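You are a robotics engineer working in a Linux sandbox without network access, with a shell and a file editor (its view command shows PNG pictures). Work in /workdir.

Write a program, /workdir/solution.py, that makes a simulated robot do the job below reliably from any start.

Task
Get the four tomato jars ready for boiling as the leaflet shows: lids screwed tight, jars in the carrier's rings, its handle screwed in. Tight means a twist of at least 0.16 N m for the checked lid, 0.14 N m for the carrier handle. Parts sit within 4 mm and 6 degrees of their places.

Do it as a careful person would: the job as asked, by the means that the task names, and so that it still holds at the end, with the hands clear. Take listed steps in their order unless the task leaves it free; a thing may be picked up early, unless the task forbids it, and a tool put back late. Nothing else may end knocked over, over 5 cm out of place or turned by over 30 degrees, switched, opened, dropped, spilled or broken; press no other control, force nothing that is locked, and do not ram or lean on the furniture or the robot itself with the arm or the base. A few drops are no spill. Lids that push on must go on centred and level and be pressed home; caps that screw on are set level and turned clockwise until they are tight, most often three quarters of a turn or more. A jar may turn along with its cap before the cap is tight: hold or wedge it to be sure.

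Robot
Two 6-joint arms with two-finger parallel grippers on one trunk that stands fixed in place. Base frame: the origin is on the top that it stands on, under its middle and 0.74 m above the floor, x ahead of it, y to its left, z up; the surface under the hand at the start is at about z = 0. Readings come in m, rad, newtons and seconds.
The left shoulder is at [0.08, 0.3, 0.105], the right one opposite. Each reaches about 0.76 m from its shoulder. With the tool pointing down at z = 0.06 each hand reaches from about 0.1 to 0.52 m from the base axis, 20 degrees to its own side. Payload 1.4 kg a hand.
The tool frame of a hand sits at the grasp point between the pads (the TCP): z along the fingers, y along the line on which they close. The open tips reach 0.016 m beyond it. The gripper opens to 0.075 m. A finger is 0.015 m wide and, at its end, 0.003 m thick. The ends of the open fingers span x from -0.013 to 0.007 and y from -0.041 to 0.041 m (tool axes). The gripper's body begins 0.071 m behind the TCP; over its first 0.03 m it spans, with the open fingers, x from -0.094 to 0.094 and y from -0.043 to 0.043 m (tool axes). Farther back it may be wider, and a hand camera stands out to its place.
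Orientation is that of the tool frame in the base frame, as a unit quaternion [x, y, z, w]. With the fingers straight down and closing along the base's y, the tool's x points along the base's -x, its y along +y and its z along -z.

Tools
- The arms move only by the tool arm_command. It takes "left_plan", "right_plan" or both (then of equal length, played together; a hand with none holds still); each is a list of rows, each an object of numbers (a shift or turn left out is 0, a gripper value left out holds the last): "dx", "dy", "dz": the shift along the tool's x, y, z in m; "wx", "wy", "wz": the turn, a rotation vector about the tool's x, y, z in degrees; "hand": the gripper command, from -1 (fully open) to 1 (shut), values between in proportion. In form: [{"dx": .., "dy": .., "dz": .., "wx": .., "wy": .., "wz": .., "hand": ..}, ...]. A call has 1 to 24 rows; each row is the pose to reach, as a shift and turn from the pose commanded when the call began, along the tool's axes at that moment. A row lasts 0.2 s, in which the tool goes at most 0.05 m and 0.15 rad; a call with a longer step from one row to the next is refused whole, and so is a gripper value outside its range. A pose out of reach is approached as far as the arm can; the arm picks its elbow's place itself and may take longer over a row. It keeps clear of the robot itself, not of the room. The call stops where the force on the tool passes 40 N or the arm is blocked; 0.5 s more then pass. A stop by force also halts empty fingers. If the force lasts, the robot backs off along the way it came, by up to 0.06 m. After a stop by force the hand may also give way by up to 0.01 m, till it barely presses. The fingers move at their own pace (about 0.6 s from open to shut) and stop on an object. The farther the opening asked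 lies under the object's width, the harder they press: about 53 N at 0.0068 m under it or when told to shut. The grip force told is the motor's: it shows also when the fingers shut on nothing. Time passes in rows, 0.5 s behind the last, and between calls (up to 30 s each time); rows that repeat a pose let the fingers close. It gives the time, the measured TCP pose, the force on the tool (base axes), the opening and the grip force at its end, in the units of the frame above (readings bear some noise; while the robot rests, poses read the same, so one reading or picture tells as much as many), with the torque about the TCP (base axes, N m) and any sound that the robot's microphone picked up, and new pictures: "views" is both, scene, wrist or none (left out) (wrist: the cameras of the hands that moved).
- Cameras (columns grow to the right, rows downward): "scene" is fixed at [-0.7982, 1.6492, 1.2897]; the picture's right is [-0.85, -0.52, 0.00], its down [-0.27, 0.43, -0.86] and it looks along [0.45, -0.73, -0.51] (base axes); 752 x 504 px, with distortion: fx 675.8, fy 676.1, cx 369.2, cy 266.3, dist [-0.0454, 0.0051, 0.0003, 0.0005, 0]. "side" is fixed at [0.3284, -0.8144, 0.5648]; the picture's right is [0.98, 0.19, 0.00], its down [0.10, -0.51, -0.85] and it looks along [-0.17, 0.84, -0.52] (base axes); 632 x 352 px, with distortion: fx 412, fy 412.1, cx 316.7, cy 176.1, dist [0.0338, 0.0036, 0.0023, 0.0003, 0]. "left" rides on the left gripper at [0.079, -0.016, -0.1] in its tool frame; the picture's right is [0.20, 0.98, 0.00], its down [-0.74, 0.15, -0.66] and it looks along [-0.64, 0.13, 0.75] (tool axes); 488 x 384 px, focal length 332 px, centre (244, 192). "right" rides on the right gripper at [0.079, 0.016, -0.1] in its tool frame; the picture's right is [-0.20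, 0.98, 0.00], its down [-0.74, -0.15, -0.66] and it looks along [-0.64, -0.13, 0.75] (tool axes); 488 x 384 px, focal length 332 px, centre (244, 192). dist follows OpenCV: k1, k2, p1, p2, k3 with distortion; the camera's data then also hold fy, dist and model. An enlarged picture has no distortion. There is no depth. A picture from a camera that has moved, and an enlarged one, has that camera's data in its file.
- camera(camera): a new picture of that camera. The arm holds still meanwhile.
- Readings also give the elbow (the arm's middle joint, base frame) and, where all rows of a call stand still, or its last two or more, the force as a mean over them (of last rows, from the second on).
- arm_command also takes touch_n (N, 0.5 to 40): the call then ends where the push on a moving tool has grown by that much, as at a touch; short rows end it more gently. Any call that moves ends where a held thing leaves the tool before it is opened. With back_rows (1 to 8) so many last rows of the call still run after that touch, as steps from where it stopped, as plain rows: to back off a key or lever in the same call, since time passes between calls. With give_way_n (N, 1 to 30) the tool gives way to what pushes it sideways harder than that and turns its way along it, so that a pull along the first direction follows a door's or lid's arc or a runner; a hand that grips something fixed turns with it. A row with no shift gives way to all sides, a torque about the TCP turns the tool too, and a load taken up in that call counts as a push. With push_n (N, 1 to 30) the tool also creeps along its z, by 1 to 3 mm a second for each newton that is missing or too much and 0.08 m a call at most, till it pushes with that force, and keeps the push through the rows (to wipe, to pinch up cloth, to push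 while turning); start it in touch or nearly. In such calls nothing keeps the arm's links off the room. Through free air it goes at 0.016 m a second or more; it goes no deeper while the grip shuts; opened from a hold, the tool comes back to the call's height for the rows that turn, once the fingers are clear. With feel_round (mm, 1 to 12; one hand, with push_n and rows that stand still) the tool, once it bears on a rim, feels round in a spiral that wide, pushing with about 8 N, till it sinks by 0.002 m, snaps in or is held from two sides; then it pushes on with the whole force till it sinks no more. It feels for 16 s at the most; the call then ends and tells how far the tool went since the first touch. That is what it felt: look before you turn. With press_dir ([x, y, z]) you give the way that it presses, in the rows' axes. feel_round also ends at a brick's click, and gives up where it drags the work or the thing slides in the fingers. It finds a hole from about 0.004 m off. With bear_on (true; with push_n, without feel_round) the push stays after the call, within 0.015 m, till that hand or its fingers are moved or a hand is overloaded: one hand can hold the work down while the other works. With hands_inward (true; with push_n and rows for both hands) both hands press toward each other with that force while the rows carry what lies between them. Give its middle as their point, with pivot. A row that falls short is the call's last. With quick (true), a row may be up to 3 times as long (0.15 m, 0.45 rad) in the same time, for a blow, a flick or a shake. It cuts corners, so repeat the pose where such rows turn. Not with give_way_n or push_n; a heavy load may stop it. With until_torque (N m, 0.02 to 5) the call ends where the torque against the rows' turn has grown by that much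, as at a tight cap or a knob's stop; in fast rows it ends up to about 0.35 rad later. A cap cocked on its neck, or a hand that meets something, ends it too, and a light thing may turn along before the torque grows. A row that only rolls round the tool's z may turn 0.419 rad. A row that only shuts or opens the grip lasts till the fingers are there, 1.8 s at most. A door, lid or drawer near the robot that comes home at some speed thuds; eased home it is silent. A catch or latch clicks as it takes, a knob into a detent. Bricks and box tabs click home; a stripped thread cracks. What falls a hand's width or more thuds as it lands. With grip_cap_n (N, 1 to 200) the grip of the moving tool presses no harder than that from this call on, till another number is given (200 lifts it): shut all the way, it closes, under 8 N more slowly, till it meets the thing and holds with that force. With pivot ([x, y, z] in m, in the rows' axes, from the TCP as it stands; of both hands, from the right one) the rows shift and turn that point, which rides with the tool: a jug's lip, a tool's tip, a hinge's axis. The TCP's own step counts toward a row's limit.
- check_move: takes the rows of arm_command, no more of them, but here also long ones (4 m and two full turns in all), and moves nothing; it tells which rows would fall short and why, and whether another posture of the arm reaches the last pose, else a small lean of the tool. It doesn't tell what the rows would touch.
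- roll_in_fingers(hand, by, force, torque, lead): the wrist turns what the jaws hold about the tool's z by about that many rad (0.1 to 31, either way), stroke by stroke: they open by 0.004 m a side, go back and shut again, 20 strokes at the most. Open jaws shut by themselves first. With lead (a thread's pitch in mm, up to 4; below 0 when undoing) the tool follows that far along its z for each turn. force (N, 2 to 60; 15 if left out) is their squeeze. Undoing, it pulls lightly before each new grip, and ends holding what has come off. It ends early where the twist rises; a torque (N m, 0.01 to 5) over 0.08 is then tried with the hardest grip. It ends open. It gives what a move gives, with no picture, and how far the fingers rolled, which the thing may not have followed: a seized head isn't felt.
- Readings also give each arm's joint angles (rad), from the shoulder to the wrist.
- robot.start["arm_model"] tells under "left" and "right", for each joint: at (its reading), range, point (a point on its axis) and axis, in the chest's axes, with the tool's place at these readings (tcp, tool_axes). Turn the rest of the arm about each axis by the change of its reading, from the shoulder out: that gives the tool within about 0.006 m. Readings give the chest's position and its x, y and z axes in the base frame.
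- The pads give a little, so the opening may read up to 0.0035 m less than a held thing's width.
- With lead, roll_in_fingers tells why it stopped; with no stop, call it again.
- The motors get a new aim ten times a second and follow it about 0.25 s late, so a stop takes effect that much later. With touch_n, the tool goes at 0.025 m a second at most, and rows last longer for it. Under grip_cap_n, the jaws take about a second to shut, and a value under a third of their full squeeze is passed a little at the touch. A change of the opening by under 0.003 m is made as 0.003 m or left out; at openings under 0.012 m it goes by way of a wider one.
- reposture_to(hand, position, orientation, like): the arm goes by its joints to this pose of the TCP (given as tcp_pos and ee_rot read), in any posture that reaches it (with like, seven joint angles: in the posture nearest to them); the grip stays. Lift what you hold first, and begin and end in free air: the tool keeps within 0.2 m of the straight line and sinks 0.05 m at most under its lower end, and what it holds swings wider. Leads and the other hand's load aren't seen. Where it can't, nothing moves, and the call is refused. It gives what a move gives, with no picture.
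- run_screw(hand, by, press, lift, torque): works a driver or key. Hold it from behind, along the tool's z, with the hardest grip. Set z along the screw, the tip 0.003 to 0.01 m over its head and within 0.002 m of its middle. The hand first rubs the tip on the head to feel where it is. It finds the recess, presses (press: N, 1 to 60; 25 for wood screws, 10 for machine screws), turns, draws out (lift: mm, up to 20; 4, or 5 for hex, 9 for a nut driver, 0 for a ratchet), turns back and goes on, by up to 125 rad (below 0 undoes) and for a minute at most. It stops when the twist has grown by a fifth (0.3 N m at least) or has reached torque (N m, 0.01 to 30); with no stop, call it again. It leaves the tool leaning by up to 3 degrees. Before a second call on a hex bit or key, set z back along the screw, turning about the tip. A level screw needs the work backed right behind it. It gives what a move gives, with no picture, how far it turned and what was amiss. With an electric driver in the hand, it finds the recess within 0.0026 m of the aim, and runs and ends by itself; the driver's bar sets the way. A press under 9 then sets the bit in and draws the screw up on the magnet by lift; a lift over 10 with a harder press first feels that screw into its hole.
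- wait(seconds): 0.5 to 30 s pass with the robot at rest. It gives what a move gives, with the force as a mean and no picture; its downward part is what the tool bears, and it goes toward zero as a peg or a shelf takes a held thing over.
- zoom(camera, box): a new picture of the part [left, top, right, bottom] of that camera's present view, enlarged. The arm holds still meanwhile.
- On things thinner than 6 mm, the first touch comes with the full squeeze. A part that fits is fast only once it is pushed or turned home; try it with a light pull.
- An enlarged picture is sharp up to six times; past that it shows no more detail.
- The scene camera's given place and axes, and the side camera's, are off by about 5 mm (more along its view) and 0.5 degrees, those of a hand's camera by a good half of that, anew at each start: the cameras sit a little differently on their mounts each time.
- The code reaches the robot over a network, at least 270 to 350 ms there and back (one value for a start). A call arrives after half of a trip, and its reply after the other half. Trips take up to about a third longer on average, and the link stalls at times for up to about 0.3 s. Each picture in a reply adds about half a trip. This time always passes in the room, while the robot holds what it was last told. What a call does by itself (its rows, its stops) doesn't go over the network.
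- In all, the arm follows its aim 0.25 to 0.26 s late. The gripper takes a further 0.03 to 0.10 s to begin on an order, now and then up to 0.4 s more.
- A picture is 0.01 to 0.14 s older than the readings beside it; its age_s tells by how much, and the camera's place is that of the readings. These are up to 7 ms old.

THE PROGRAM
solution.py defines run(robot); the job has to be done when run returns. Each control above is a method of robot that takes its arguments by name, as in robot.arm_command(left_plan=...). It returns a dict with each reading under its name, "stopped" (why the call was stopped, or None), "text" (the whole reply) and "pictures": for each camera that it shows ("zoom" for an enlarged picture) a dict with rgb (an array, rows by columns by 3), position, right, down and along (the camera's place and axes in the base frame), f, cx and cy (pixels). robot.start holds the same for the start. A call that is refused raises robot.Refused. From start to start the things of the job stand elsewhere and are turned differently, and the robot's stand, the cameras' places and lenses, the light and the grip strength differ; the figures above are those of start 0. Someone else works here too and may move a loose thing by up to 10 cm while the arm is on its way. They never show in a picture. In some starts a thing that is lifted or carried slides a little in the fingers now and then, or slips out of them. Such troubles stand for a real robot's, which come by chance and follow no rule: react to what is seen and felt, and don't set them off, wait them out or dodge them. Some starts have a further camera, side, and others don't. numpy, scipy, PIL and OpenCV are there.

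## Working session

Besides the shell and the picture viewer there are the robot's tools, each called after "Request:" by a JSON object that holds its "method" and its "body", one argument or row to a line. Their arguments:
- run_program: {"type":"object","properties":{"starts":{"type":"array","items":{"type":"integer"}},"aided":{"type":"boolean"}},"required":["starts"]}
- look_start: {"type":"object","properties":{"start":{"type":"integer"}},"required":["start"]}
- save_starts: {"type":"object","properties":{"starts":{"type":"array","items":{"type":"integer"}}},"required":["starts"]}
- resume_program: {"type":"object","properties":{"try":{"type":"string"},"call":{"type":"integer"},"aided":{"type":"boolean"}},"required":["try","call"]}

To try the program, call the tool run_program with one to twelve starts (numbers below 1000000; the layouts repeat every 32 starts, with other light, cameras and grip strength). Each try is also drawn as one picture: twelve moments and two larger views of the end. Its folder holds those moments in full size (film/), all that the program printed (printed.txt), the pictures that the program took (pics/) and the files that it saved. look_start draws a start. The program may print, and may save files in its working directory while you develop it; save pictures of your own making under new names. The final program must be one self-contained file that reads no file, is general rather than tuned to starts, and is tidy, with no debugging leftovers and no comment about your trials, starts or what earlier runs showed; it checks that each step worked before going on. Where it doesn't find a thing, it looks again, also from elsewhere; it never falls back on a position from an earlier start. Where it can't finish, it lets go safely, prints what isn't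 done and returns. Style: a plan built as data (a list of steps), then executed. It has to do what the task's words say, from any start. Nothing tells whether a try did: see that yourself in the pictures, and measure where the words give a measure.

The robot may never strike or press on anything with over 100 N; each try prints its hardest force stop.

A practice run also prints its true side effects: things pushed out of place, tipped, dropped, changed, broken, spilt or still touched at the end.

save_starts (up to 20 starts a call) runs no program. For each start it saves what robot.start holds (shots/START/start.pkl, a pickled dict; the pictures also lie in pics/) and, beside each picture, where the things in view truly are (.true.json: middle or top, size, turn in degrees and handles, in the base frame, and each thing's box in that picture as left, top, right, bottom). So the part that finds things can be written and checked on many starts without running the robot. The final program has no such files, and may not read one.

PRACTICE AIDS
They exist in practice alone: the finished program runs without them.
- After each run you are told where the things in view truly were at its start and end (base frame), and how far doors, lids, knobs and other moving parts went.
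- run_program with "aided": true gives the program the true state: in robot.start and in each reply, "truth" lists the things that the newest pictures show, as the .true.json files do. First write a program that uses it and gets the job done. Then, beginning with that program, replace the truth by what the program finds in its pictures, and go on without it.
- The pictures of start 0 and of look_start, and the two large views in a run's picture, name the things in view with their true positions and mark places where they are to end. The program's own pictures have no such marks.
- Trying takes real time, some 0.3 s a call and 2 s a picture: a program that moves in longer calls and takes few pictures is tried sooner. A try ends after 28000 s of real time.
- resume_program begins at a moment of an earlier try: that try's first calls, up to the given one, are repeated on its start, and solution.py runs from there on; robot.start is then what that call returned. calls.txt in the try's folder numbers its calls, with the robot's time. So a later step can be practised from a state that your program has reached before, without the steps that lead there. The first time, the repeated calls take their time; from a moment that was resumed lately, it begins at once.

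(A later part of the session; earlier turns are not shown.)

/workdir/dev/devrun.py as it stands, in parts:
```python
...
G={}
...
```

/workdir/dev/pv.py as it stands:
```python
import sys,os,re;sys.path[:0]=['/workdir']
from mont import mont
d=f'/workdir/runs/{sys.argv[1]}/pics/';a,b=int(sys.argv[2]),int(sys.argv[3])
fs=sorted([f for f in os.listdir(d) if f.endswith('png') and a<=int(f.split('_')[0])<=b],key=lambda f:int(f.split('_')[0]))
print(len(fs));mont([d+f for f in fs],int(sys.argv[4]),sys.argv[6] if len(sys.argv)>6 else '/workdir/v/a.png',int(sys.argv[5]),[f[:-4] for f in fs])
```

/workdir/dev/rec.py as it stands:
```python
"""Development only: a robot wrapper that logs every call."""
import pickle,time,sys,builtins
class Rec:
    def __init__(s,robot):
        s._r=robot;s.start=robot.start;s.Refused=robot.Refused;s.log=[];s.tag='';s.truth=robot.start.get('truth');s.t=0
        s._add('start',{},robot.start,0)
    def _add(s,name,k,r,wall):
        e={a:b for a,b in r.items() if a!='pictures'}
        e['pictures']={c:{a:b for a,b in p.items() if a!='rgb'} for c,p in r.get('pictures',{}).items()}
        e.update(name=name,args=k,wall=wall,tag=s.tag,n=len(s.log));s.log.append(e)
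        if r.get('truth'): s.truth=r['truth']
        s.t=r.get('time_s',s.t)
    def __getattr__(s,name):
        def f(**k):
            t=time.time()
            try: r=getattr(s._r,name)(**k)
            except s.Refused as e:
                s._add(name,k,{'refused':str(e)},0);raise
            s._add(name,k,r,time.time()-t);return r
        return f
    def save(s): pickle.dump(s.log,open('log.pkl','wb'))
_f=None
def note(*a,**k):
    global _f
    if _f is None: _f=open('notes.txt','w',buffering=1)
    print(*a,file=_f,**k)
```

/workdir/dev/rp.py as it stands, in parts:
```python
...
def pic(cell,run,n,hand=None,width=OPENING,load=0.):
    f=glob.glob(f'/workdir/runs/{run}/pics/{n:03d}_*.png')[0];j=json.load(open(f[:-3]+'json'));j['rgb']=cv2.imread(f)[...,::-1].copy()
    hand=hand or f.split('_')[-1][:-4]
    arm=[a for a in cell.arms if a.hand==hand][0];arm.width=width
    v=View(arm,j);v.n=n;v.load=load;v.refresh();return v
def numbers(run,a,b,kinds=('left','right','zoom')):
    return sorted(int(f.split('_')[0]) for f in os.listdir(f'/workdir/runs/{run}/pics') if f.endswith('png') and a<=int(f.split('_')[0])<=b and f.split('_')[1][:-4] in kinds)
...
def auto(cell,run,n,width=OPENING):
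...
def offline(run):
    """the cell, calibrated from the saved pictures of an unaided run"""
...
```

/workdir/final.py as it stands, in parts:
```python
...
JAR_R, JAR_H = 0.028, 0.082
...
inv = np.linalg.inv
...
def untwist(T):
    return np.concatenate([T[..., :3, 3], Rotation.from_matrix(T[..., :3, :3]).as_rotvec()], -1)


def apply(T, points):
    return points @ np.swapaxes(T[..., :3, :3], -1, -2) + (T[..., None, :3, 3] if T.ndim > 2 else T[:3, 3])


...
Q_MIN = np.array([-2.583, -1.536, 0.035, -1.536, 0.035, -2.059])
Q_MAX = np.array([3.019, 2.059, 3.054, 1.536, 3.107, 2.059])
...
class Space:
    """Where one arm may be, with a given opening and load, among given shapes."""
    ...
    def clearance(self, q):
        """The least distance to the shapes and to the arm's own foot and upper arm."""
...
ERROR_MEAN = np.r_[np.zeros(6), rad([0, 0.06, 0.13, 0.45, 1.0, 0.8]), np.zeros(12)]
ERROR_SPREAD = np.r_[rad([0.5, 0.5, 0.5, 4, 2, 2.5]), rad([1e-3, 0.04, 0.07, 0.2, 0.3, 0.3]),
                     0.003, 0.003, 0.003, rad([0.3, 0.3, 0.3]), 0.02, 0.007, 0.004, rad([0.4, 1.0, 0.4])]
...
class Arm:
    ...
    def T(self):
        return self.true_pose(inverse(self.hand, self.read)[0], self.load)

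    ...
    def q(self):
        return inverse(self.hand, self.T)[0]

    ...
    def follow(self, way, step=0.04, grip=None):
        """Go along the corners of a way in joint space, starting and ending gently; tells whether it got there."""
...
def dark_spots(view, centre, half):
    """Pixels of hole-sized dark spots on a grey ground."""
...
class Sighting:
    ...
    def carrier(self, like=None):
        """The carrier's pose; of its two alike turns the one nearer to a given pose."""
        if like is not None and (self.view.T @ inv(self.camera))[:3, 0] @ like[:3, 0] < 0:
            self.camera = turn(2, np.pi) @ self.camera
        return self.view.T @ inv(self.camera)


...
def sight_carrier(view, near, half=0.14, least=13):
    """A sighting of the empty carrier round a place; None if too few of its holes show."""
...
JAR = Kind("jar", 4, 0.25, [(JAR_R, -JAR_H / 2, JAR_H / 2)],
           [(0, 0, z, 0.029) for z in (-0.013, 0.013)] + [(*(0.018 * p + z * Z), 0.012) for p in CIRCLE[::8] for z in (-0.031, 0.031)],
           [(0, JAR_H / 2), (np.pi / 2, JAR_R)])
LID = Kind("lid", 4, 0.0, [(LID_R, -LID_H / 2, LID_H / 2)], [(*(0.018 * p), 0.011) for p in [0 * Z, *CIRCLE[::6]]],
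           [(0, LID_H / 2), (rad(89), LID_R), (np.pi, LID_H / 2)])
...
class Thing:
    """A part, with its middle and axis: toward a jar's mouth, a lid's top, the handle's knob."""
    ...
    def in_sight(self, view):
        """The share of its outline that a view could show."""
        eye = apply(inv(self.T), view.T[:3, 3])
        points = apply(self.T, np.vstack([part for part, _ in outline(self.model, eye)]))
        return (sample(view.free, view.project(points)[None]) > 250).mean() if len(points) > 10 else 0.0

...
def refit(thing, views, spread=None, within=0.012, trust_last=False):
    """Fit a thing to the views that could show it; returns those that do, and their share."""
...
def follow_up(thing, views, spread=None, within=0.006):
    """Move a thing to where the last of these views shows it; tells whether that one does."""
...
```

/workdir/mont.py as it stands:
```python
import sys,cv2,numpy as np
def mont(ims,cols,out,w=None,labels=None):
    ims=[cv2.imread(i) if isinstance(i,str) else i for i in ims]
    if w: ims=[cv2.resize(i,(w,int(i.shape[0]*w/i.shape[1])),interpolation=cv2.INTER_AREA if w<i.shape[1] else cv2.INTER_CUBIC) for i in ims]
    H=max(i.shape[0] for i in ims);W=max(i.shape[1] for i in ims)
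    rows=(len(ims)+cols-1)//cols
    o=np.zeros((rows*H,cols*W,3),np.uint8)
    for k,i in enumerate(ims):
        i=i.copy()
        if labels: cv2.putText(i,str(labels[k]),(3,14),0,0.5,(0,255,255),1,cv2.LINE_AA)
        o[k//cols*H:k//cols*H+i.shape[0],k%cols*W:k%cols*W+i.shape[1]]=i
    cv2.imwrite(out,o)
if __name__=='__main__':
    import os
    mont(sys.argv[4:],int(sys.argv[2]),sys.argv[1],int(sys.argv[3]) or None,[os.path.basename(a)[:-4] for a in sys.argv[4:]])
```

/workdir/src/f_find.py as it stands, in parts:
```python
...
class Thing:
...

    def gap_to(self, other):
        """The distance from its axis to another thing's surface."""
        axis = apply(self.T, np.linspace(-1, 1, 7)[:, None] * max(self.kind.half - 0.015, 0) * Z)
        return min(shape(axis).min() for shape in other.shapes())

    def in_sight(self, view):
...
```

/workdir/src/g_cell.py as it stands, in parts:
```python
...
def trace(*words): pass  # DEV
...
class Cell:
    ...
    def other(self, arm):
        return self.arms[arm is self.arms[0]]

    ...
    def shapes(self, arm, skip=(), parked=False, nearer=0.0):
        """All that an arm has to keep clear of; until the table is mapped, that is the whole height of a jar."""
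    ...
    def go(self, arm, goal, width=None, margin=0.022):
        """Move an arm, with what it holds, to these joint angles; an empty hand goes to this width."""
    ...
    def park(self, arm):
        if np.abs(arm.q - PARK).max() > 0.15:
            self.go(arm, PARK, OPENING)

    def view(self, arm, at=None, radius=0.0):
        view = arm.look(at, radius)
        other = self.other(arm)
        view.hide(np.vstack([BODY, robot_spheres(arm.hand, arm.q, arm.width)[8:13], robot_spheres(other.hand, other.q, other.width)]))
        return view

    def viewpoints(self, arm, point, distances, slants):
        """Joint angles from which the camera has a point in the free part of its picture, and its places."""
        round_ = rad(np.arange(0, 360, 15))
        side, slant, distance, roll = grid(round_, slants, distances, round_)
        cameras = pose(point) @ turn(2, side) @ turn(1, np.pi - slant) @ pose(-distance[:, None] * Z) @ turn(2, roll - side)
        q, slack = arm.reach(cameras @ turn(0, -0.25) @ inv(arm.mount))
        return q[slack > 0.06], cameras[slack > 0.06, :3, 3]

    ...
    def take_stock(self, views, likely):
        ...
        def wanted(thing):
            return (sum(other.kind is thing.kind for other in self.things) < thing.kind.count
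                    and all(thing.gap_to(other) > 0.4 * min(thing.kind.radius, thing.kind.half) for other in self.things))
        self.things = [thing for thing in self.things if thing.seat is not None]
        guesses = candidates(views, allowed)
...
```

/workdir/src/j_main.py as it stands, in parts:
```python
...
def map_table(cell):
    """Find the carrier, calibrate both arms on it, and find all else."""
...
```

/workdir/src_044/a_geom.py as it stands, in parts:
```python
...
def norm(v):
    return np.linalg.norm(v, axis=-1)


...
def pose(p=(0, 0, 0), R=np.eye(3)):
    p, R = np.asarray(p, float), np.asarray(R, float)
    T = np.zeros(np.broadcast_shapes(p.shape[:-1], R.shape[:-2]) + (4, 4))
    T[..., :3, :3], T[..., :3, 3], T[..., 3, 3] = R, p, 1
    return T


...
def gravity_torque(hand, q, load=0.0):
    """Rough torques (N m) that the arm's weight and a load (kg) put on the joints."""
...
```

```bash
cd /workdir && cat > dev/y14.py <<'E'
from rp import *
np.set_printoptions(precision=3,suppress=True,linewidth=200)
run=sys.argv[1];cell=offline(run)
z=numbers(run,1,400,('zoom',))[:16]
print(cell.carrier[:3,3])
for k,n in enumerate(z):
    v=pic(cell,run,n,'right' if k<8 else 'left');s=sight_carrier(v,cell.carrier[:3,3])
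    print(n,v.arm.hand,v.q.round(2),len(dark_spots(v,cell.carrier[:3,3],0.14)),s and s.holes.sum(),s and (untwist(inv(cell.carrier)@s.carrier(cell.carrier))*[1e3,1e3,1e3,57,57,57]).round(1))
for a in cell.arms: print(((a.errors-ERROR_MEAN)/ERROR_SPREAD).round(1))
for n in map(int,sys.argv[2:]):
    v=auto(cell,run,n);print(n,v.arm.hand,v.q.round(2))
E
cd dev && python3 y14.py 054_start128031 695 697 699 778 780 714 724; cd ..; python3 dev/pv.py 054_start128031 67 108 4 480
```

```text
[0.37 0.02 0.  ]
67 right [0.6  0.24 1.19 1.36 1.26 2.  ] 28 28 [ 0.9  0.7 -0.   0.1 -0.4 -0. ]
69 right [ 0.53 -0.75  2.49  0.48  1.17  1.95] 22 20 [ 1.2  0.9 -0.3 -0.1 -0.4  0. ]
72 right [ 0.98 -0.22  1.82  0.96  1.65  1.67] 21 19 [ 0.7  1.9 -0.3 -0.  -0.1  0.1]
74 right [ 0.06 -0.01  1.92  1.08  0.62  0.83] 21 20 [-0.4 -1.1 -0.4 -0.1 -0.  -0.1]
77 right [0.89 0.35 1.21 1.39 1.63 0.16] 23 20 [-0.8  0.8 -0.3 -0.1  0.1  0. ]
79 right [ 1.47  0.22  1.55  1.42  2.35 -0.64] 19 18 [-0.5  0.1  0.4  0.   0.   0. ]
82 right [ 1.47 -0.43  2.32  0.73  2.42 -1.7 ] 21 19 [ 1.1 -3.1  1.  -0.1  0.   0.1]
84 right [ 0.55  0.14  1.34  1.34  1.42 -1.91] 23 22 [ 0.   0.2 -0.5 -0.2  0.1  0.1]
89 left [ 0.2  -0.13  2.04  0.82  0.9   2.  ] 30 28 [-0.1  0.2 -0.4  0.1 -0.1  0. ]
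92 left [ 1.05 -0.23  1.82  1.04  1.81  1.99] 23 22 [ 0.2 -0.6  0.7 -0.   0.1  0.1]
94 left [0.9  0.35 1.19 1.47 1.71 0.71] 24 22 [ 0.1 -1.  -0.1 -0.1  0.1  0.1]
97 left [-0.04  0.17  1.65  1.47  0.71  0.35] 23 22 [ 0.9  0.  -0.1  0.1 -0.   0.2]
101 left [ 0.54  0.25  1.35  1.37  1.41 -1.67] 22 20 [-0.3 -0.   0.1 -0.  -0.1 -0.1]
103 left [ 1.41 -0.64  2.4   0.83  2.38 -1.74] 25 22 [-0.5  0.5 -0.5  0.  -0.  -0.2]
105 left [ 1.54  0.18  1.69  1.37  2.51 -1.76] 26 25 [ 0.2  0.7  0.1  0.1 -0.2 -0.1]
108 left [ 0.71 -0.56  2.14  0.9   1.67 -1.97] 20 20 [ 2.  -1.2 -0.6 -0.  -0.   0.2]
[ 0.6  0.1 -0.3  0.   0.1 -0.6 -0.  -0.3 -0.6  0.4  0.   0.  -0.4 -0.5  0.8  0.8 -0.4 -0.2 -0.1 -0.3  0.7 -0.3 -0.7 -0.4]
[-0.7  0.3 -2.4 -0.9  0.1  0.6  0.   0.2 -1.3  0.3 -0.2  0.  -0.9  1.1 -1.7 -0.8 -0.1  0.2 -1.3  0.2  0.  -0.4 -1.  -0.6]
695 right [0.46 0.56 1.29 1.33 0.84 1.88]
697 right [0.61 0.43 1.32 1.23 1.12 1.14]
699 right [0.93 0.29 1.43 1.14 1.71 1.88]
778 right [0.67 0.33 1.46 1.01 1.31 1.16]
780 right [0.52 0.52 1.31 1.26 0.96 1.64]
714 right [ 0.9   0.64  0.8   1.43  1.54 -0.06]
724 right [ 0.87  0.59  1.1   1.16  1.53 -0.08]
16
```

View /workdir/v/a.png

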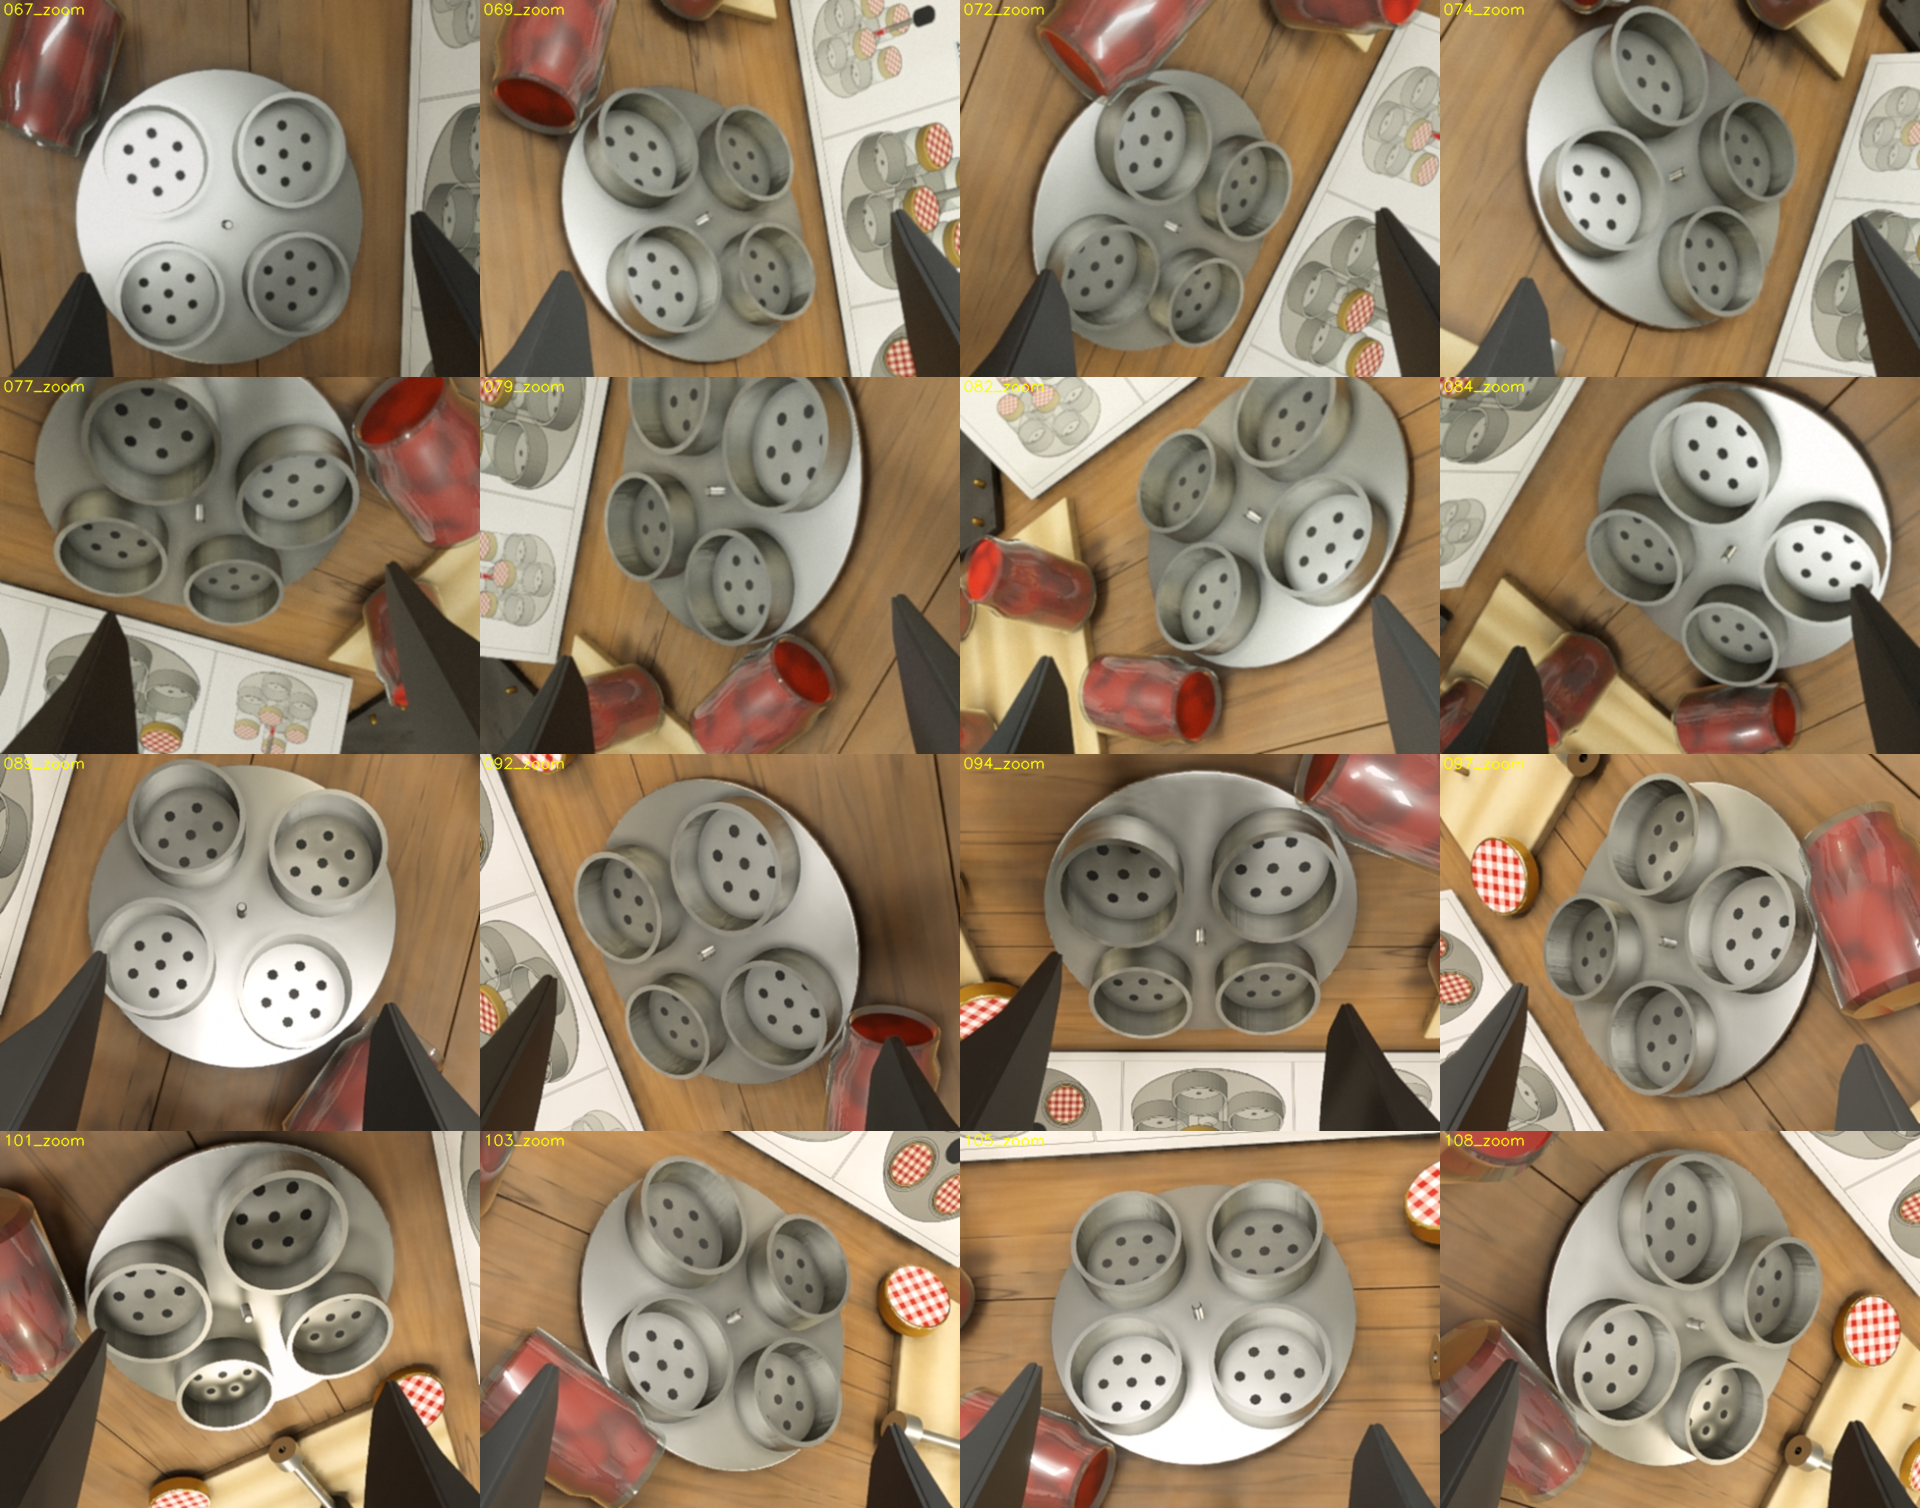

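```bash
cd /workdir && cat src/a_geom.py | sed -n 95,195p; cat > dev/y15.py <<'E'
from rp import *
np.set_printoptions(precision=2,suppress=True,linewidth=200)
run='054_start128031';cell=offline(run)
v=pic(cell,run,714,width=0.054);g=Thing(JAR,pose([.330,.0603,.05]));print(follow_up(g,[v],[0.003, 0.0005, 0.002, 0.002]),g.at*1e3)
lids=np.array([[0.414,0.063,0.087],[0.335,0.061,0.091],[0.42,-0.017,0.087],[0.339,-0.021,0.087]])
for n in numbers(run,690,1000):
    v=auto(cell,run,n)
    for k,p in enumerate(lids):
        t=Thing(LID,pose(p))
        if t.in_sight(v)>0.8 and (n>776 or k!=1):
            good,s=refit(t,[v],[0.015,0.0005,0.01,0.01],trust_last=True)
            if good: print(n,v.arm.hand[0],k,((t.at-p)*1e3).round(1),v.q,gravity_torque(v.arm.hand,v.q,0.),round(float(norm(v.T[:3,3]-p)),2))
E
cd dev && python3 y15.py
```

```text
    y = unit(np.cross(Z, z)) if abs(z[2]) < 0.999999 else Y
    return pose(p, np.column_stack([np.cross(y, z), y, z]))


def raised(T, by):
    return pose(by * Z) @ T


def backed(T, by):
    return T @ pose(-by * Z)


def between(A, B, step, step_turn=0.1):
    """Poses on the straight way from A (left out) to B."""
    d = untwist(inv(A) @ B)
    n = int(max(1, np.ceil(norm(d[:3]) / step - 1e-6), np.ceil(norm(d[3:]) / step_turn - 1e-6)))
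    return A @ twist(np.arange(1, n + 1)[:, None] / n * d)


def grid(*axes):
    """All combinations of the given values, one array for each axis."""
    return [a.ravel() for a in np.meshgrid(*axes, indexing="ij")]


# ---------------------------------------------------------------------------
# Arm kinematics
# ---------------------------------------------------------------------------

SIDE = {"left": 1.0, "right": -1.0}
Q_MIN = np.array([-2.583, -1.536, 0.035, -1.536, 0.035, -2.059])
Q_MAX = np.array([3.019, 2.059, 3.054, 1.536, 3.107, 2.059])
UPPER_ARM, FOREARM, WRIST = 0.264, np.array([-0.06, 0, 0.245]), 0.074
WRIST_TO_TCP = np.array([0.044, 0, 0.1662])
OPENING, TIP = 0.075, 0.016


def foot(hand):
    return np.array([0.06, SIDE[hand] * 0.3, 0.105])


def links(hand, q):
    """Places of shoulder, elbow, both wrist joints and TCP, and the six links' axes."""
    s, q = SIDE[hand], np.asarray(q, float)
    R = [rot(2, -s * q[..., 0])]
    for axis, a in [(1, q[..., 1]), (1, q[..., 2]), (1, q[..., 3]),
                    (0, s * (np.pi / 2 - q[..., 4])), (2, -s * q[..., 5])]:
        R.append(R[-1] @ rot(axis, a))
    P = [foot(hand) + R[0] @ (0.02 * X)]
    for k, arm in [(1, UPPER_ARM * Z), (2, FOREARM), (3, WRIST * Z), (5, WRIST_TO_TCP)]:
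        P.append(P[-1] + R[k] @ arm)
    return P, R


def forward(hand, q):
    P, R = links(hand, q)
    return pose(P[-1], R[-1])


def inverse(hand, T):
    """Joint angles for tool poses, and how far each stays from a limit (below 0: out of reach)."""
    s, R = SIDE[hand], T[..., :3, :3]
    w = T[..., :3, 3] - R @ WRIST_TO_TCP - foot(hand)
    swing, out = np.arctan2(w[..., 1], w[..., 0]), norm(w[..., :2])
    R = rot(2, -swing) @ R
    pitch = np.arctan2(R[..., 0, 2], R[..., 2, 2])
    yaw = -np.arcsin(np.clip(R[..., 1, 2], -1, 1))
    R = rot(0, -yaw) @ rot(1, -pitch) @ R
    roll = np.arctan2(R[..., 1, 0], R[..., 0, 0])
    r, h = out - 0.02 - WRIST * np.sin(pitch), w[..., 2] - WRIST * np.cos(pitch)
    a, b = UPPER_ARM, norm(FOREARM)
    bend = np.arccos(np.clip((r * r + h * h - a * a - b * b) / (2 * a * b), -1, 1))
    shoulder = np.arctan2(r, h) - np.arctan2(b * np.sin(bend), a + b * np.cos(bend))
    elbow = bend - np.arctan2(FOREARM[0], FOREARM[2])
    wrist = (pitch - shoulder - elbow + np.pi) % (2 * np.pi) - np.pi
    q = np.stack([-s * swing, shoulder, elbow, wrist, np.pi / 2 - s * yaw, -s * roll], -1)
    slack = np.minimum(q - Q_MIN, Q_MAX - q).min(-1)
    return q, np.minimum.reduce([slack, bend - 0.25, 4 * (out - 0.06), 1.3 - np.abs(yaw)])


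def jacobian(hand, q):
    """How the tool shifts and turns with each joint, and the TCP."""
    P, R = links(hand, q)
    s = SIDE[hand]
    axes = np.stack([-s * R[0][..., 2], R[1][..., 1], R[2][..., 1], R[3][..., 1], -s * R[4][..., 0], -s * R[5][..., 2]], -2)
    levers = P[4][..., None, :] - np.stack([P[0] - 0.02 * R[0][..., 0], P[0], P[1], P[2], P[3], P[3]], -2)
    return np.swapaxes(np.concatenate([np.cross(axes, levers), axes], -1), -1, -2), P[4]


def gravity_torque(hand, q, load=0.0):
    """Rough torques (N m) that the arm's weight and a load (kg) put on the joints."""
    P, R = links(hand, q)
    s = SIDE[hand]
    masses = [(1, 1.0, (P[0] + P[1]) / 2), (2, 0.9, (P[1] + P[2]) / 2), (3, 0.45, (P[2] + P[3]) / 2),
              (5, 0.7, P[3] + R[5] @ [0.005, 0, 0.07]), (5, load, P[4])]
    joints = [(1, P[0], R[1][..., 1]), (2, P[1], R[2][..., 1]), (3, P[2], R[3][..., 1]),
              (4, P[3], -s * R[4][..., 0]), (5, P[3], -s * R[5][..., 2])]
    torque = np.zeros(np.shape(q))
    for j, at, axis in joints:
        moment = sum(m * (c - at) for k, m, c in masses if k >= j)
        torque[..., j] = 9.81 * (moment[..., 0] * axis[..., 1] - moment[..., 1] * axis[..., 0])
    return torque
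True [337.08  57.51  50.07]
691 r 3 [-1.7 -1.5 -0.3] [0.3  0.37 1.61 1.1  0.78 0.77] [ 0.    6.31  3.95  0.04  0.36 -0.02] 0.19
693 r 3 [ 1.  -1.6 -0.3] [0.29 0.47 1.47 1.39 0.84 1.66] [ 0.    6.71  3.75 -0.18  0.34  0.01] 0.19
699 r 3 [-4.3 -0.7 -0.2] [0.93 0.29 1.43 1.14 1.71 1.88] [ 0.    6.17  4.27  0.32 -0.03 -0.01] 0.25
714 r 0 [ 2.1 -4.4 -0.1] [ 0.9   0.64  0.8   1.43  1.54 -0.06] [ 0.    7.9   3.96  0.28  0.01 -0.  ] 0.24
778 r 1 [-6.3 -0.2 -0.4] [0.67 0.33 1.46 1.01 1.31 1.16] [ 0.    6.45  4.32  0.36  0.15 -0.01] 0.19
780 r 1 [ 1.  -1.3 -0.3] [0.52 0.52 1.31 1.26 0.96 1.64] [ 0.    7.3   4.01  0.05  0.3  -0.  ] 0.19
798 l 0 [-4.  -2.9  0. ] [ 0.19 -0.18  1.35  1.43  1.17  1.8 ] [ 0.    2.53  3.74  0.58  0.19 -0.01] 0.4
798 l 1 [-5.8 -0.4 -0. ] [ 0.19 -0.18  1.35  1.43  1.17  1.8 ] [ 0.    2.53  3.74  0.58  0.19 -0.01] 0.38
800 l 0 [-3.7 -2.4  0.1] [ 0.31 -0.3   1.67  1.44  1.1   1.75] [ 0.    1.99  3.94  0.36  0.24 -0.01] 0.36
802 l 1 [-4.4 -1.5  0. ] [0.42 0.22 1.33 1.46 0.74 1.78] [0.   5.42 3.96 0.14 0.37 0.  ] 0.31
802 l 3 [-4.7 -1.1  0. ] [0.42 0.22 1.33 1.46 0.74 1.78] [0.   5.42 3.96 0.14 0.37 0.  ] 0.31
823 r 2 [-8.3  0.7  0.1] [ 0.18 -0.07  1.25  1.53  1.15  1.72] [ 0.    3.16  3.65  0.48  0.21 -0.01] 0.42
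827 r 1 [-0.4 -1.1  0.1] [0.4  0.31 1.22 1.54 0.74 1.69] [0.   5.88 3.88 0.08 0.38 0.  ] 0.33
831 r 1 [-7.   0.4  0.1] [ 0.81 -0.31  1.64  1.29  1.37  1.77] [ 0.    2.06  4.08  0.57  0.11 -0.02] 0.39
853 l 3 [-4.3 -1.9  0. ] [ 0.45 -0.11  1.74  1.34  0.88  1.82] [ 0.    3.33  4.08  0.19  0.33 -0.  ] 0.3
860 l 1 [-4.6 -1.6  0.1] [ 0.97 -0.31  1.67  1.23  1.39  1.85] [ 0.    2.14  4.17  0.6   0.1  -0.02] 0.38
876 r 0 [-8.8 -0.6  0.1] [ 0.16 -0.09  1.15  1.45  1.    1.86] [ 0.    2.93  3.52  0.64  0.23 -0.02] 0.5
876 r 1 [-8.5  0.3  0. ] [ 0.16 -0.09  1.15  1.45  1.    1.86] [ 0.    2.93  3.52  0.64  0.23 -0.02] 0.48
876 r 2 [-8.9 -0.   0.1] [ 0.16 -0.09  1.15  1.45  1.    1.86] [ 0.    2.93  3.52  0.64  0.23 -0.02] 0.48
878 r 2 [-7.9 -0.8  0.1] [ 0.16 -0.22  1.32  1.42  1.17  1.87] [ 0.    2.2   3.66  0.65  0.18 -0.02] 0.45
884 r 1 [-7.2  0.8  0.1] [ 0.73 -0.3   1.67  1.36  1.34  1.84] [ 0.    2.08  4.04  0.46  0.13 -0.01] 0.37
903 l 0 [-4.1 -2.6  0. ] [ 0.35 -0.19  1.88  1.22  1.01  1.85] [ 0.    2.93  4.18  0.25  0.28 -0.  ] 0.28
903 l 1 [-4.9 -1.3  0.1] [ 0.35 -0.19  1.88  1.22  1.01  1.85] [ 0.    2.93  4.18  0.25  0.28 -0.  ] 0.25
909 l 1 [-4.9 -2.2  0. ] [ 0.68 -0.34  1.85  1.12  1.31  1.8 ] [ 0.    2.11  4.34  0.57  0.14 -0.01] 0.31
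909 l 3 [-4.9 -2.4  0.1] [ 0.68 -0.34  1.85  1.12  1.31  1.8 ] [ 0.    2.11  4.34  0.57  0.14 -0.01] 0.32
929 r 1 [-4.3  0.   0.1] [ 0.5  -0.51  1.8   1.27  0.94  1.55] [ 0.    0.79  4.01  0.57  0.26 -0.02] 0.45
931 r 3 [-5.5  0.2  0.1] [ 0.61 -0.2   1.79  1.41  1.38  1.73] [ 0.    2.74  4.03  0.17  0.12 -0.  ] 0.28
952 l 0 [-3.7 -2.8  0. ] [ 0.2  -0.18  1.34  1.43  1.17  1.81] [ 0.    2.52  3.73  0.59  0.18 -0.01] 0.4
952 l 1 [-5.8 -0.2 -0. ] [ 0.2  -0.18  1.34  1.43  1.17  1.81] [ 0.    2.52  3.73  0.59  0.18 -0.01] 0.38
954 l 0 [-3.7 -2.3  0.1] [ 0.29 -0.3   1.67  1.44  1.09  1.73] [ 0.    1.99  3.93  0.36  0.24 -0.01] 0.36
956 l 1 [-4.4 -1.5  0. ] [0.42 0.22 1.33 1.45 0.74 1.78] [0.   5.43 3.97 0.14 0.37 0.  ] 0.31
956 l 3 [-4.7 -1.2  0. ] [0.42 0.22 1.33 1.45 0.74 1.78] [0.   5.43 3.97 0.14 0.37 0.  ] 0.31
976 r 2 [-8.1  0.1  0.1] [ 0.18 -0.07  1.23  1.53  1.15  1.72] [ 0.    3.17  3.64  0.48  0.2  -0.01] 0.42
978 r 2 [-7.   1.   0.1] [ 0.28 -0.2   1.6   1.52  1.08  1.65] [ 0.    2.52  3.86  0.24  0.25 -0.01] 0.38
980 r 1 [-0.4 -1.   0.1] [0.41 0.31 1.22 1.54 0.74 1.69] [0.   5.86 3.87 0.08 0.38 0.  ] 0.33
984 r 1 [-5.8 -0.9  0.1] [ 0.81 -0.32  1.64  1.29  1.37  1.77] [ 0.    2.02  4.08  0.57  0.11 -0.02] 0.39
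```

```bash
cd /workdir && grep -il "backlash\|hyster\|lash\|tanh" dev/*.py; for f in dev/x*.py dev/collect*.py dev/exp.py; do echo "$f: $(head -c 150 $f | head -2 | tr '\n' ' ')"; done; cat dev/devrun.py
```

```text
dev/r8.py
dev/t12.py
dev/t13.py
dev/t20.py
dev/t21.py
dev/t4.py
dev/x1.py: from devrun import * def truth(r,p): 
dev/x10.py: from devrun import * _put=i_skill.put_home 
dev/x11.py: from devrun import * R=[] 
dev/x12.py: """test harness: drops parts itself, to exercise the recovery""" from devrun import * 
dev/x13.py: """test harness: only sets parts""" from devrun import * 
dev/x14.py: """probe: prints the readings at a moment and takes pictures""" import numpy as np,cv2 
dev/x15.py: """dev run with a time limit""" import devrun 
dev/x16.py: """test harness: drops each jar once over the carrier""" from devrun import * 
dev/x2.py: from devrun import * import re 
dev/x3.py: from x1 import * import h_plan 
dev/x4.py: from devrun import * def tr(r,n): return [x for x in r.truth if x['name']==n][0] 
dev/x5.py: from devrun import * @runner 
dev/x6.py: from devrun import * @runner 
dev/x7.py: from devrun import * def check(r,arm,qs): 
dev/x8.py: from x7 import * @runner 
dev/x9.py: from devrun import * def tr(arm): 
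dev/collect.py: from c_arm import * from rec import * 
dev/collect2.py: """Development only: survey and calibration as in the final program, then close-ups of the true things.""" from exp import * 
dev/exp.py: """Development only: aided experiments that can be resumed.""" import os,sys,pickle,time,traceback 
"""Development only: runs the job with logs, and can go on from a saved step."""
import os,sys,pickle,time,traceback,glob,io
import g_cell,h_plan,i_skill,j_main
from j_main import *
from rec import *
np.set_printoptions(precision=1,suppress=True,linewidth=250)
G={}
NAMES={'JAR':JAR,'LID':LID,'HANDLE':HANDLE}
class P(pickle.Pickler):
    def persistent_id(s,o):
        if isinstance(o,Rec): return 'robot'
        if isinstance(o,Kind): return o.name.upper()
        if isinstance(o,Sighting): return 'none'
class U(pickle.Unpickler):
    def persistent_load(s,k): return G.get('robot') if k=='robot' else NAMES.get(k)
def true_of(t):
    r=G['robot'];c=[x for x in (r.truth or []) if x['name'].split()[-1]==t.kind.name]
    if not c: return ''
    x=min(c,key=lambda x:norm(t.at-x['centre']));return f" err{(t.at-x['centre'])*1e3} tt{x['tilt']} ty{x['yaw']:.0f}"
def fmt(w,prev):
    if isinstance(w,Thing): return f"{w.kind.name}{(w.at*1e3).round().astype(int)} t{np.degrees(angle(w.T[:3,2],Z)):.0f} h{np.degrees(np.arctan2(w.T[1,2],w.T[0,2])):.0f}"+true_of(w)
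    if isinstance(w,Arm): return f"{w.hand[0]}{w.T[:3,3]*1e3} F{w.force} M{w.torque[2]:.2f} w{w.width*1e3:.1f} g{w.grip_force:.0f}"
    if isinstance(w,np.ndarray) and w.shape==(4,4) and isinstance(prev,Arm): return f"off{(prev.T-w)[:3,3]*1e3} {np.degrees(norm(untwist(inv(w)@prev.T)[3:])):.1f}deg"
    if isinstance(w,str) and '\n' in w: return ' | '.join(l for l in w.split('\n') if not l.startswith(('left_','right_','time_s','chest','truth','right joints','left joints')))[:400]
    if isinstance(w,tuple): return ' '.join(str(np.round(np.asarray(x)*1e3).astype(int)) for x in w)
    return str(w)
def trace(*words):
    r=G['robot'];n=G['base']+len(r.log)-1
    note(f"{r.t:6.1f} c{n} v{len(G['views'])}",*[fmt(w,p) for w,p in zip(words,(None,)+words)])
    if words[0] in('STEP','MARK'):
        with open(f'state_{r.t:.1f}.pkl','wb') as f: P(f).dump((G['cell'],n))
        save()
def save():
    G['robot'].save();pickle.dump(G['views'],open('views.pkl','wb'))
for m in (g_cell,h_plan,i_skill,j_main): m.trace=trace
_view=Cell.view
def view(s,arm,*a):
    v=_view(s,arm,*a);G['views'].append(dict(hand=arm.hand,q=v.q,f=v.f,centre=v.centre,width=v.width,load=v.load,T=v.T,tool=v.tool,white=arm.white,n=len(G['robot'].log)-1,truth=G['robot'].truth,free=cv2.imencode('.png',v.free)[1],jpg=cv2.imencode('.jpg',v.rgb,[1,97,cv2.IMWRITE_JPEG_SAMPLING_FACTOR,cv2.IMWRITE_JPEG_SAMPLING_FACTOR_444])[1]));return v
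Cell.view=view
def begin(robot):
    r=G['robot']=Rec(robot);G['views']=[];G['base']=0
    if robot.start.get('time_s',1)==0: cell=Cell(r)
    else:
        no=os.getcwd().split('start')[-1];f=min(sorted(glob.glob(f"/workdir/runs/*_start{no}/state_*.pkl"))[::-1],key=lambda f:abs(float(f.split('state_')[1][:-4])-robot.start['time_s']));note('from',f,robot.start['time_s'])
        cell,G['base']=U(open(f,'rb')).load()
    G['cell']=cell;return cell
def runner(job):
    def run(robot):
        cell=begin(robot)
        try: job(cell)
        except Exception: print(traceback.format_exc()[-600:]);note(traceback.format_exc())
        save();print('t %.0f cpu %.0f'%(G['robot'].t,time.process_time()))
    return run
@runner
def run(cell):
    remaining=carry_out(cell,make_plan());trace('MARK');clear_hands(cell)
    print("Not done from: "+remaining[0].name if remaining else "All done.")
```

```bash
cd /workdir && cat dev/t13.py; echo ------; cat dev/t21.py; echo -----; cat dev/x7.py dev/x8.py; cat dev/rec.py; nproc
```

```text
from t12 import *
base=['off','give','mount','car']
for d in D: fit(d,base+['foot'],True)
P['foot']=np.r_[.03,.03,.03,.05,.05,.05];P['mount']=np.r_[.003,.003,.006,.006,.006,.006]
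print()
for d in D: fit(d,base+['foot'],True)
for ex in (['foot'],['foot','gain'],['foot','lash'],['foot','ecc'],['foot','len']):
    r=np.array([fit(d,base+ex) for d in D]);print(ex,r.round(0),r.sum().round(0))
------
from t19 import *
def fit2(d,ex,lim=.15,show=False,jo=False,lam=.01,wr=1,mode=1,w=1):
    run,h,a,q,sc,W,C0,tau,J,q0=d
    PP=dict(P,**{k:EX[k] for k in ex});names=list(PP);sp=np.concatenate([PP[n] for n in names]);cut=np.cumsum([len(PP[n]) for n in names])[:-1]
    p0=forward(h,q)[:,:3,3]-[.4,.3*SIDE[h],.13]
    def parts(x):
        p={k:np.zeros(len(v)) for k,v in EX.items()};p.update(zip(names,np.split(x*sp,cut)));return p
    def off(x):
        p=parts(x);e=p['off']+(p['give']+G0)*tau+p['lash']*np.tanh(tau/.05)
        JJ=(jac(h,q+e) if jo else J)*np.r_[1,1,1,w,w,w][:,None]
        c=np.c_[p['c']+np.cross(p['om'],p0),np.tile(p['om']*wr+p['cr'],(len(q),1))*w]
        dq=(np.swapaxes(JJ,1,2)@np.linalg.solve(JJ@np.swapaxes(JJ,1,2)+lam**2*np.eye(6),c[...,None]))[...,0]
        dq=dq*np.minimum(1,lim/(np.abs(dq+1e-12).max(1) if mode==1 else norm(dq+1e-12)))[:,None]
        T=pose(foot(h))@twist(np.r_[0,0,0,p['frot']])@pose(-foot(h))@forward(h,q+e+dq)
        return untwist(inv(C0@pose(p['car'][:3],rot(2,p['car'][3]))@sc)@T@a.given_mount@twist(p['mount']))
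    f=least_squares(lambda x:np.r_[np.einsum('nij,nj->ni',W,off(x)).ravel(),x],np.zeros(len(sp)),method='lm')
    if show:
        p=parts(f.x);print(run[4:],h,'%.0f'%f.cost,np.degrees(p['off']).round(1),np.degrees(p['give']+G0),(p['mount'][:3]*1e3).round(1),(p['c']*1e3).round(1),*[(k,np.degrees(p[k]).round(1)) for k in ex])
        print('    chi',norm(np.einsum('nij,nj->ni',W,off(f.x))).round(0))
    return f.cost+.5*np.linalg.slogdet(f.jac.T@f.jac)[1]
EX=dict(om=rad([1,1.5,1]),cr=rad([1,1.5,1]),frot=rad([.4,.8,.4]),lash=np.r_[0,.005,.005,.01,.01,.01])
def ev(ex,**k): r=np.array([fit2(d,ex,**k) for d in D]);print(ex,k,r.round(0),r.sum().round(0))
if __name__=='__main__':
    ev(['om']);ev(['om'],wr=0);ev(['cr']);ev(['cr','om'])
    for lam in (.01,.03,.05):
        for lim in (.12,.15,.18): ev(['cr'],lam=lam,lim=lim)
    for d in D: fit2(d,['cr'],show=True)
-----
from devrun import *
def check(r,arm,qs):
    steps=untwist(inv(arm.aim)@forward(arm.hand,qs))*np.r_[np.ones(3),np.full(3,np.degrees(1))]
    rows=[dict(zip(("dx","dy","dz","wx","wy","wz"),map(float,s))) for s in steps]
    try: return r.check_move(**{arm.hand+'_plan':rows})['text']
    except r.Refused as e: return 'REFUSED '+str(e)
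class Sp(Space):
    def clearance(s,q):
        q=np.atleast_2d(q);a,ar=arm_spheres(s.hand,q);c=np.concatenate([apply(forward(s.hand,q),s.tool[:,:3]),a],1);r=np.r_[s.tool[:,3],ar]
        return np.minimum(np.minimum.reduce([(f(c)-r).min(-1) for f in s.shapes]),s.own.clearance(q)*3)
def sp_(arm,shapes,w):
    s=Sp(arm,shapes,w);s.own=Space(arm,[level(-1)]);return s
def balls(S):
    def d(p):
        f=p.reshape(-1,3);return (np.sqrt(np.maximum((f**2).sum(1)[:,None]+(S[:,:3]**2).sum(1)-2*f@S[:,:3].T,0))-S[:,3]).min(1).reshape(p.shape[:-1])
    return d
def probe(cell,arm,shapes,targets,n,out,tag):
    r=G['robot'];rng=cell.rng;q0=inverse(arm.hand,arm.aim)[0];o=cell.other(arm);qo=inverse(o.hand,o.aim)[0]
    sp=sp_(arm,shapes,arm.width);q,sl=inverse(arm.hand,targets);q=q[sl>.1];q=q[Space(arm,[level(-.03)]).clearance(q)>.025][:2500]
    c=sp.clearance(q);bad=q[(c<-.005)&(c>-.03)][:2*n];good=q[c>.06];allsp=sp_(arm,MAST+[level(-.08),balls(robot_spheres(o.hand,qo,o.width))],arm.width)
    for b in bad[:len(good)]:
        g=good[(np.abs(good-b)@[.4,.4,.35,.25,.2,.15]).argmin()];way=next((w for w in ([q0,g],[q0,g-[0,.4,0,0,0,0],g]) if min(allsp.clearance(np.linspace(a,c,20)).min() for a,c in zip(w,w[1:]))>.05),None)
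        if not way or len(way)>4: continue
        pre=np.vstack([np.linspace(a,c,9//(len(way)-1)+1)[1:] for a,c in zip(way,way[1:])]);qs=np.vstack([pre,np.linspace(g,b,25-len(pre))[1:]])
        out.append(dict(tag=tag,hand=arm.hand,qs=qs,qo=qo,qor=inverse(o.hand,o.read)[0],w=arm.width,wo=o.width,text=check(r,arm,qs)))
    pickle.dump(out,open('probe.pkl','wb'))
@runner
def run(cell):
    rng=cell.rng=np.random.default_rng(int(os.getcwd().split('start')[-1]));out=[]
    for arm in cell.arms: arm.follow([arm.q,arm.q-[0,.35,0,0,0,0]])
    for arm in cell.arms: cell.park(arm)
    cell.mapped=True;cell.things=[Thing(JAR,pose(x['centre'])) for x in G['robot'].truth if x['name']=='tomato jar']
    def rand(n,c,s,lean): return pose(c+rng.uniform(-1,1,(n,3))*s)@turn(2,rng.uniform(0,6.3,n))@turn(1,np.pi-rng.uniform(-lean,lean,n))@turn(0,rng.normal(0,.15,n))
    for arm in cell.arms: probe(cell,arm,MAST,rand(30000,np.array([.1,0,.11]),[.13,.22,.1],1.),60,out,'body')
    for k in range(14):
        h=cell.arms[k%2];t=cell.other(h);cell.park(t)
        for _ in range(50):
            c=np.array([rng.uniform(.2,.42),rng.uniform(-.18,.18),.15]);T=pose(c)@AROUND@PINCHES[rng.integers(len(PINCHES))].T
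            q,cl=Space(h,cell.shapes(h)).rate(T,.1)
            if (cl>.02).any(): break
        cell.go(h,rng.permutation(q[cl>.02])[0],.056);t.set_grip(.066);h.send(h.aim[None])
        probe(cell,t,[balls(robot_spheres(h.hand,inverse(h.hand,h.aim)[0],h.width))],rand(30000,c+[0,0,.1],[.1,.1,.09],.8),70,out,'arm')
    print(len(out),out[0]['text'][:400],out[-1]['text'][:400])
from x7 import *
@runner
def run(cell):
    r=G['robot'];out=[];rng=cell.rng
    for arm in cell.arms: arm.follow([arm.q,arm.q-[0,.35,0,0,0,0]])
    for arm in cell.arms: cell.park(arm)
    def rand(n,c,s,lean): return pose(c+rng.uniform(-1,1,(n,3))*s)@turn(2,rng.uniform(0,6.3,n))@turn(1,np.pi-rng.uniform(-lean,lean,n))@turn(0,rng.normal(0,.1,n))
    arm=cell.arms[0];h='left';q0=inverse(h,arm.aim)[0];sp=sp_(arm,MAST,OPENING)
    for c,n in((foot('left'),900),(foot('right')+[.05,.1,0],300)):
        T=rand(100000,c*[1,1,0],[.2,.22,0],.8);z=np.linspace(.17,0.005,16);qs,sl=inverse(h,pose(z[:,None]*Z)@T[:,None]);k=0
        for q,s in zip(qs,sl):
            if s[-1]<.05 or k>=n: continue
            q=q[np.cumprod(s[::-1]>.05)[::-1]>0]
            if len(q)<6 or sp.clearance(q).min()<0: continue
            d=cylinder(pose(foot('left' if c[1]>0 else 'right')),0,-.1,0)(apply(forward(h,q[-1]),sp.tool[:,:3])).min()
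            if d>.14: continue
            k+=1;q=np.vstack([np.linspace(q0,q[0],9)[1:],q]);out.append(dict(qs=q,text=check(r,arm,q),side=c[1]>0))
    pickle.dump(out,open('probe.pkl','wb'))
"""Development only: a robot wrapper that logs every call."""
import pickle,time,sys,builtins
class Rec:
    def __init__(s,robot):
        s._r=robot;s.start=robot.start;s.Refused=robot.Refused;s.log=[];s.tag='';s.truth=robot.start.get('truth');s.t=0
        s._add('start',{},robot.start,0)
    def _add(s,name,k,r,wall):
        e={a:b for a,b in r.items() if a!='pictures'}
        e['pictures']={c:{a:b for a,b in p.items() if a!='rgb'} for c,p in r.get('pictures',{}).items()}
        e.update(name=name,args=k,wall=wall,tag=s.tag,n=len(s.log));s.log.append(e)
        if r.get('truth'): s.truth=r['truth']
        s.t=r.get('time_s',s.t)
    def __getattr__(s,name):
        def f(**k):
            t=time.time()
            try: r=getattr(s._r,name)(**k)
            except s.Refused as e:
                s._add(name,k,{'refused':str(e)},0);raise
            s._add(name,k,r,time.time()-t);return r
        return f
    def save(s): pickle.dump(s.log,open('log.pkl','wb'))
_f=None
def note(*a,**k):
    global _f
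    if _f is None: _f=open('notes.txt','w',buffering=1)
    print(*a,file=_f,**k)
2
```

```bash
cd /workdir && python3 - <<'E'
p='src/f_find.py';s=open(p).read()
a='''    def gap_to(self, other):
        """The distance from its axis to another thing's surface."""
        axis = apply(self.T, np.linspace(-1, 1, 7)[:, None] * max(self.kind.half - 0.015, 0) * Z)
        return min(shape(axis).min() for shape in other.shapes())
'''
b='''    def clashes(self, other):
        """Whether it would reach deep into another thing, other than as a lid on a jar's mouth."""
        if self.kind is LID and other.stands and norm(self.at - other.at - JAR_H / 2 * Z) < 0.012:
            return False
        axis = apply(self.T, np.linspace(-1, 1, 7)[:, None] * max(self.kind.half - 0.015, 0) * Z)
        return min(shape(axis).min() for shape in other.shapes()) < 0.4 * min(self.kind.radius, self.kind.half)
'''
assert a in s;open(p,'w').write(s.replace(a,b))
p='src/g_cell.py';s=open(p).read()
a='''            return (sum(other.kind is thing.kind for other in self.things) < thing.kind.count
                    and all(thing.gap_to(other) > 0.4 * min(thing.kind.radius, thing.kind.half) for other in self.things))
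'''
b='''            return sum(other.kind is thing.kind for other in self.things) < thing.kind.count and not any(map(thing.clashes, self.things))
'''
assert a in s;open(p,'w').write(s.replace(a,b))
E
grep -n gap_to src/*.py
cat > dev/x17.py <<'E'
"""experiment: many pictures of the empty carrier, each posture reached from two sides"""
from devrun import *
@runner
def run(cell):
    j_main.find_parts=lambda cell,views: None
    map_table(cell);rng=np.random.default_rng(1);centre=cell.carrier[:3,3];trace('MARK')
    for arm in cell.arms:
        cell.park(cell.other(arm))
        q=cell.viewpoints(arm,centre,(0.25,0.28,0.31),(0.1,0.25,0.4,0.55))[0]
        q=q[(Space(arm,cell.shapes(arm)).clearance(q)>0.035)&(np.minimum(q-Q_MIN,Q_MAX-q).min(1)>0.1)]
        t=gravity_torque(arm.hand,q)[:,3];F=np.c_[t*4,q[:,4]*1.5,q[:,5]*.6]
        chosen,apart=[],-t+9
        while len(chosen)<22:
            k=apart.argmax();chosen.append(q[k]);apart=np.minimum(apart,norm(F-F[k]))
        for i,goal in enumerate(sorted(chosen,key=lambda q:-q[5])):
            d=rng.choice([-1,1],6)*[.04,.02,.02,.06,.06,.06]
            try: cell.go(arm,goal,margin=0.025)
            except NoWay: continue
            for s in (1,-1):
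                arm.follow([arm.q,goal-s*d]);arm.follow([arm.q,goal])
                cell.view(arm,centre,0.115);G['views'][-1].update(dir=np.sign(s*d),pair=i)
E
cd dev && python3 build.py x17
```

```text
2422 lines
```

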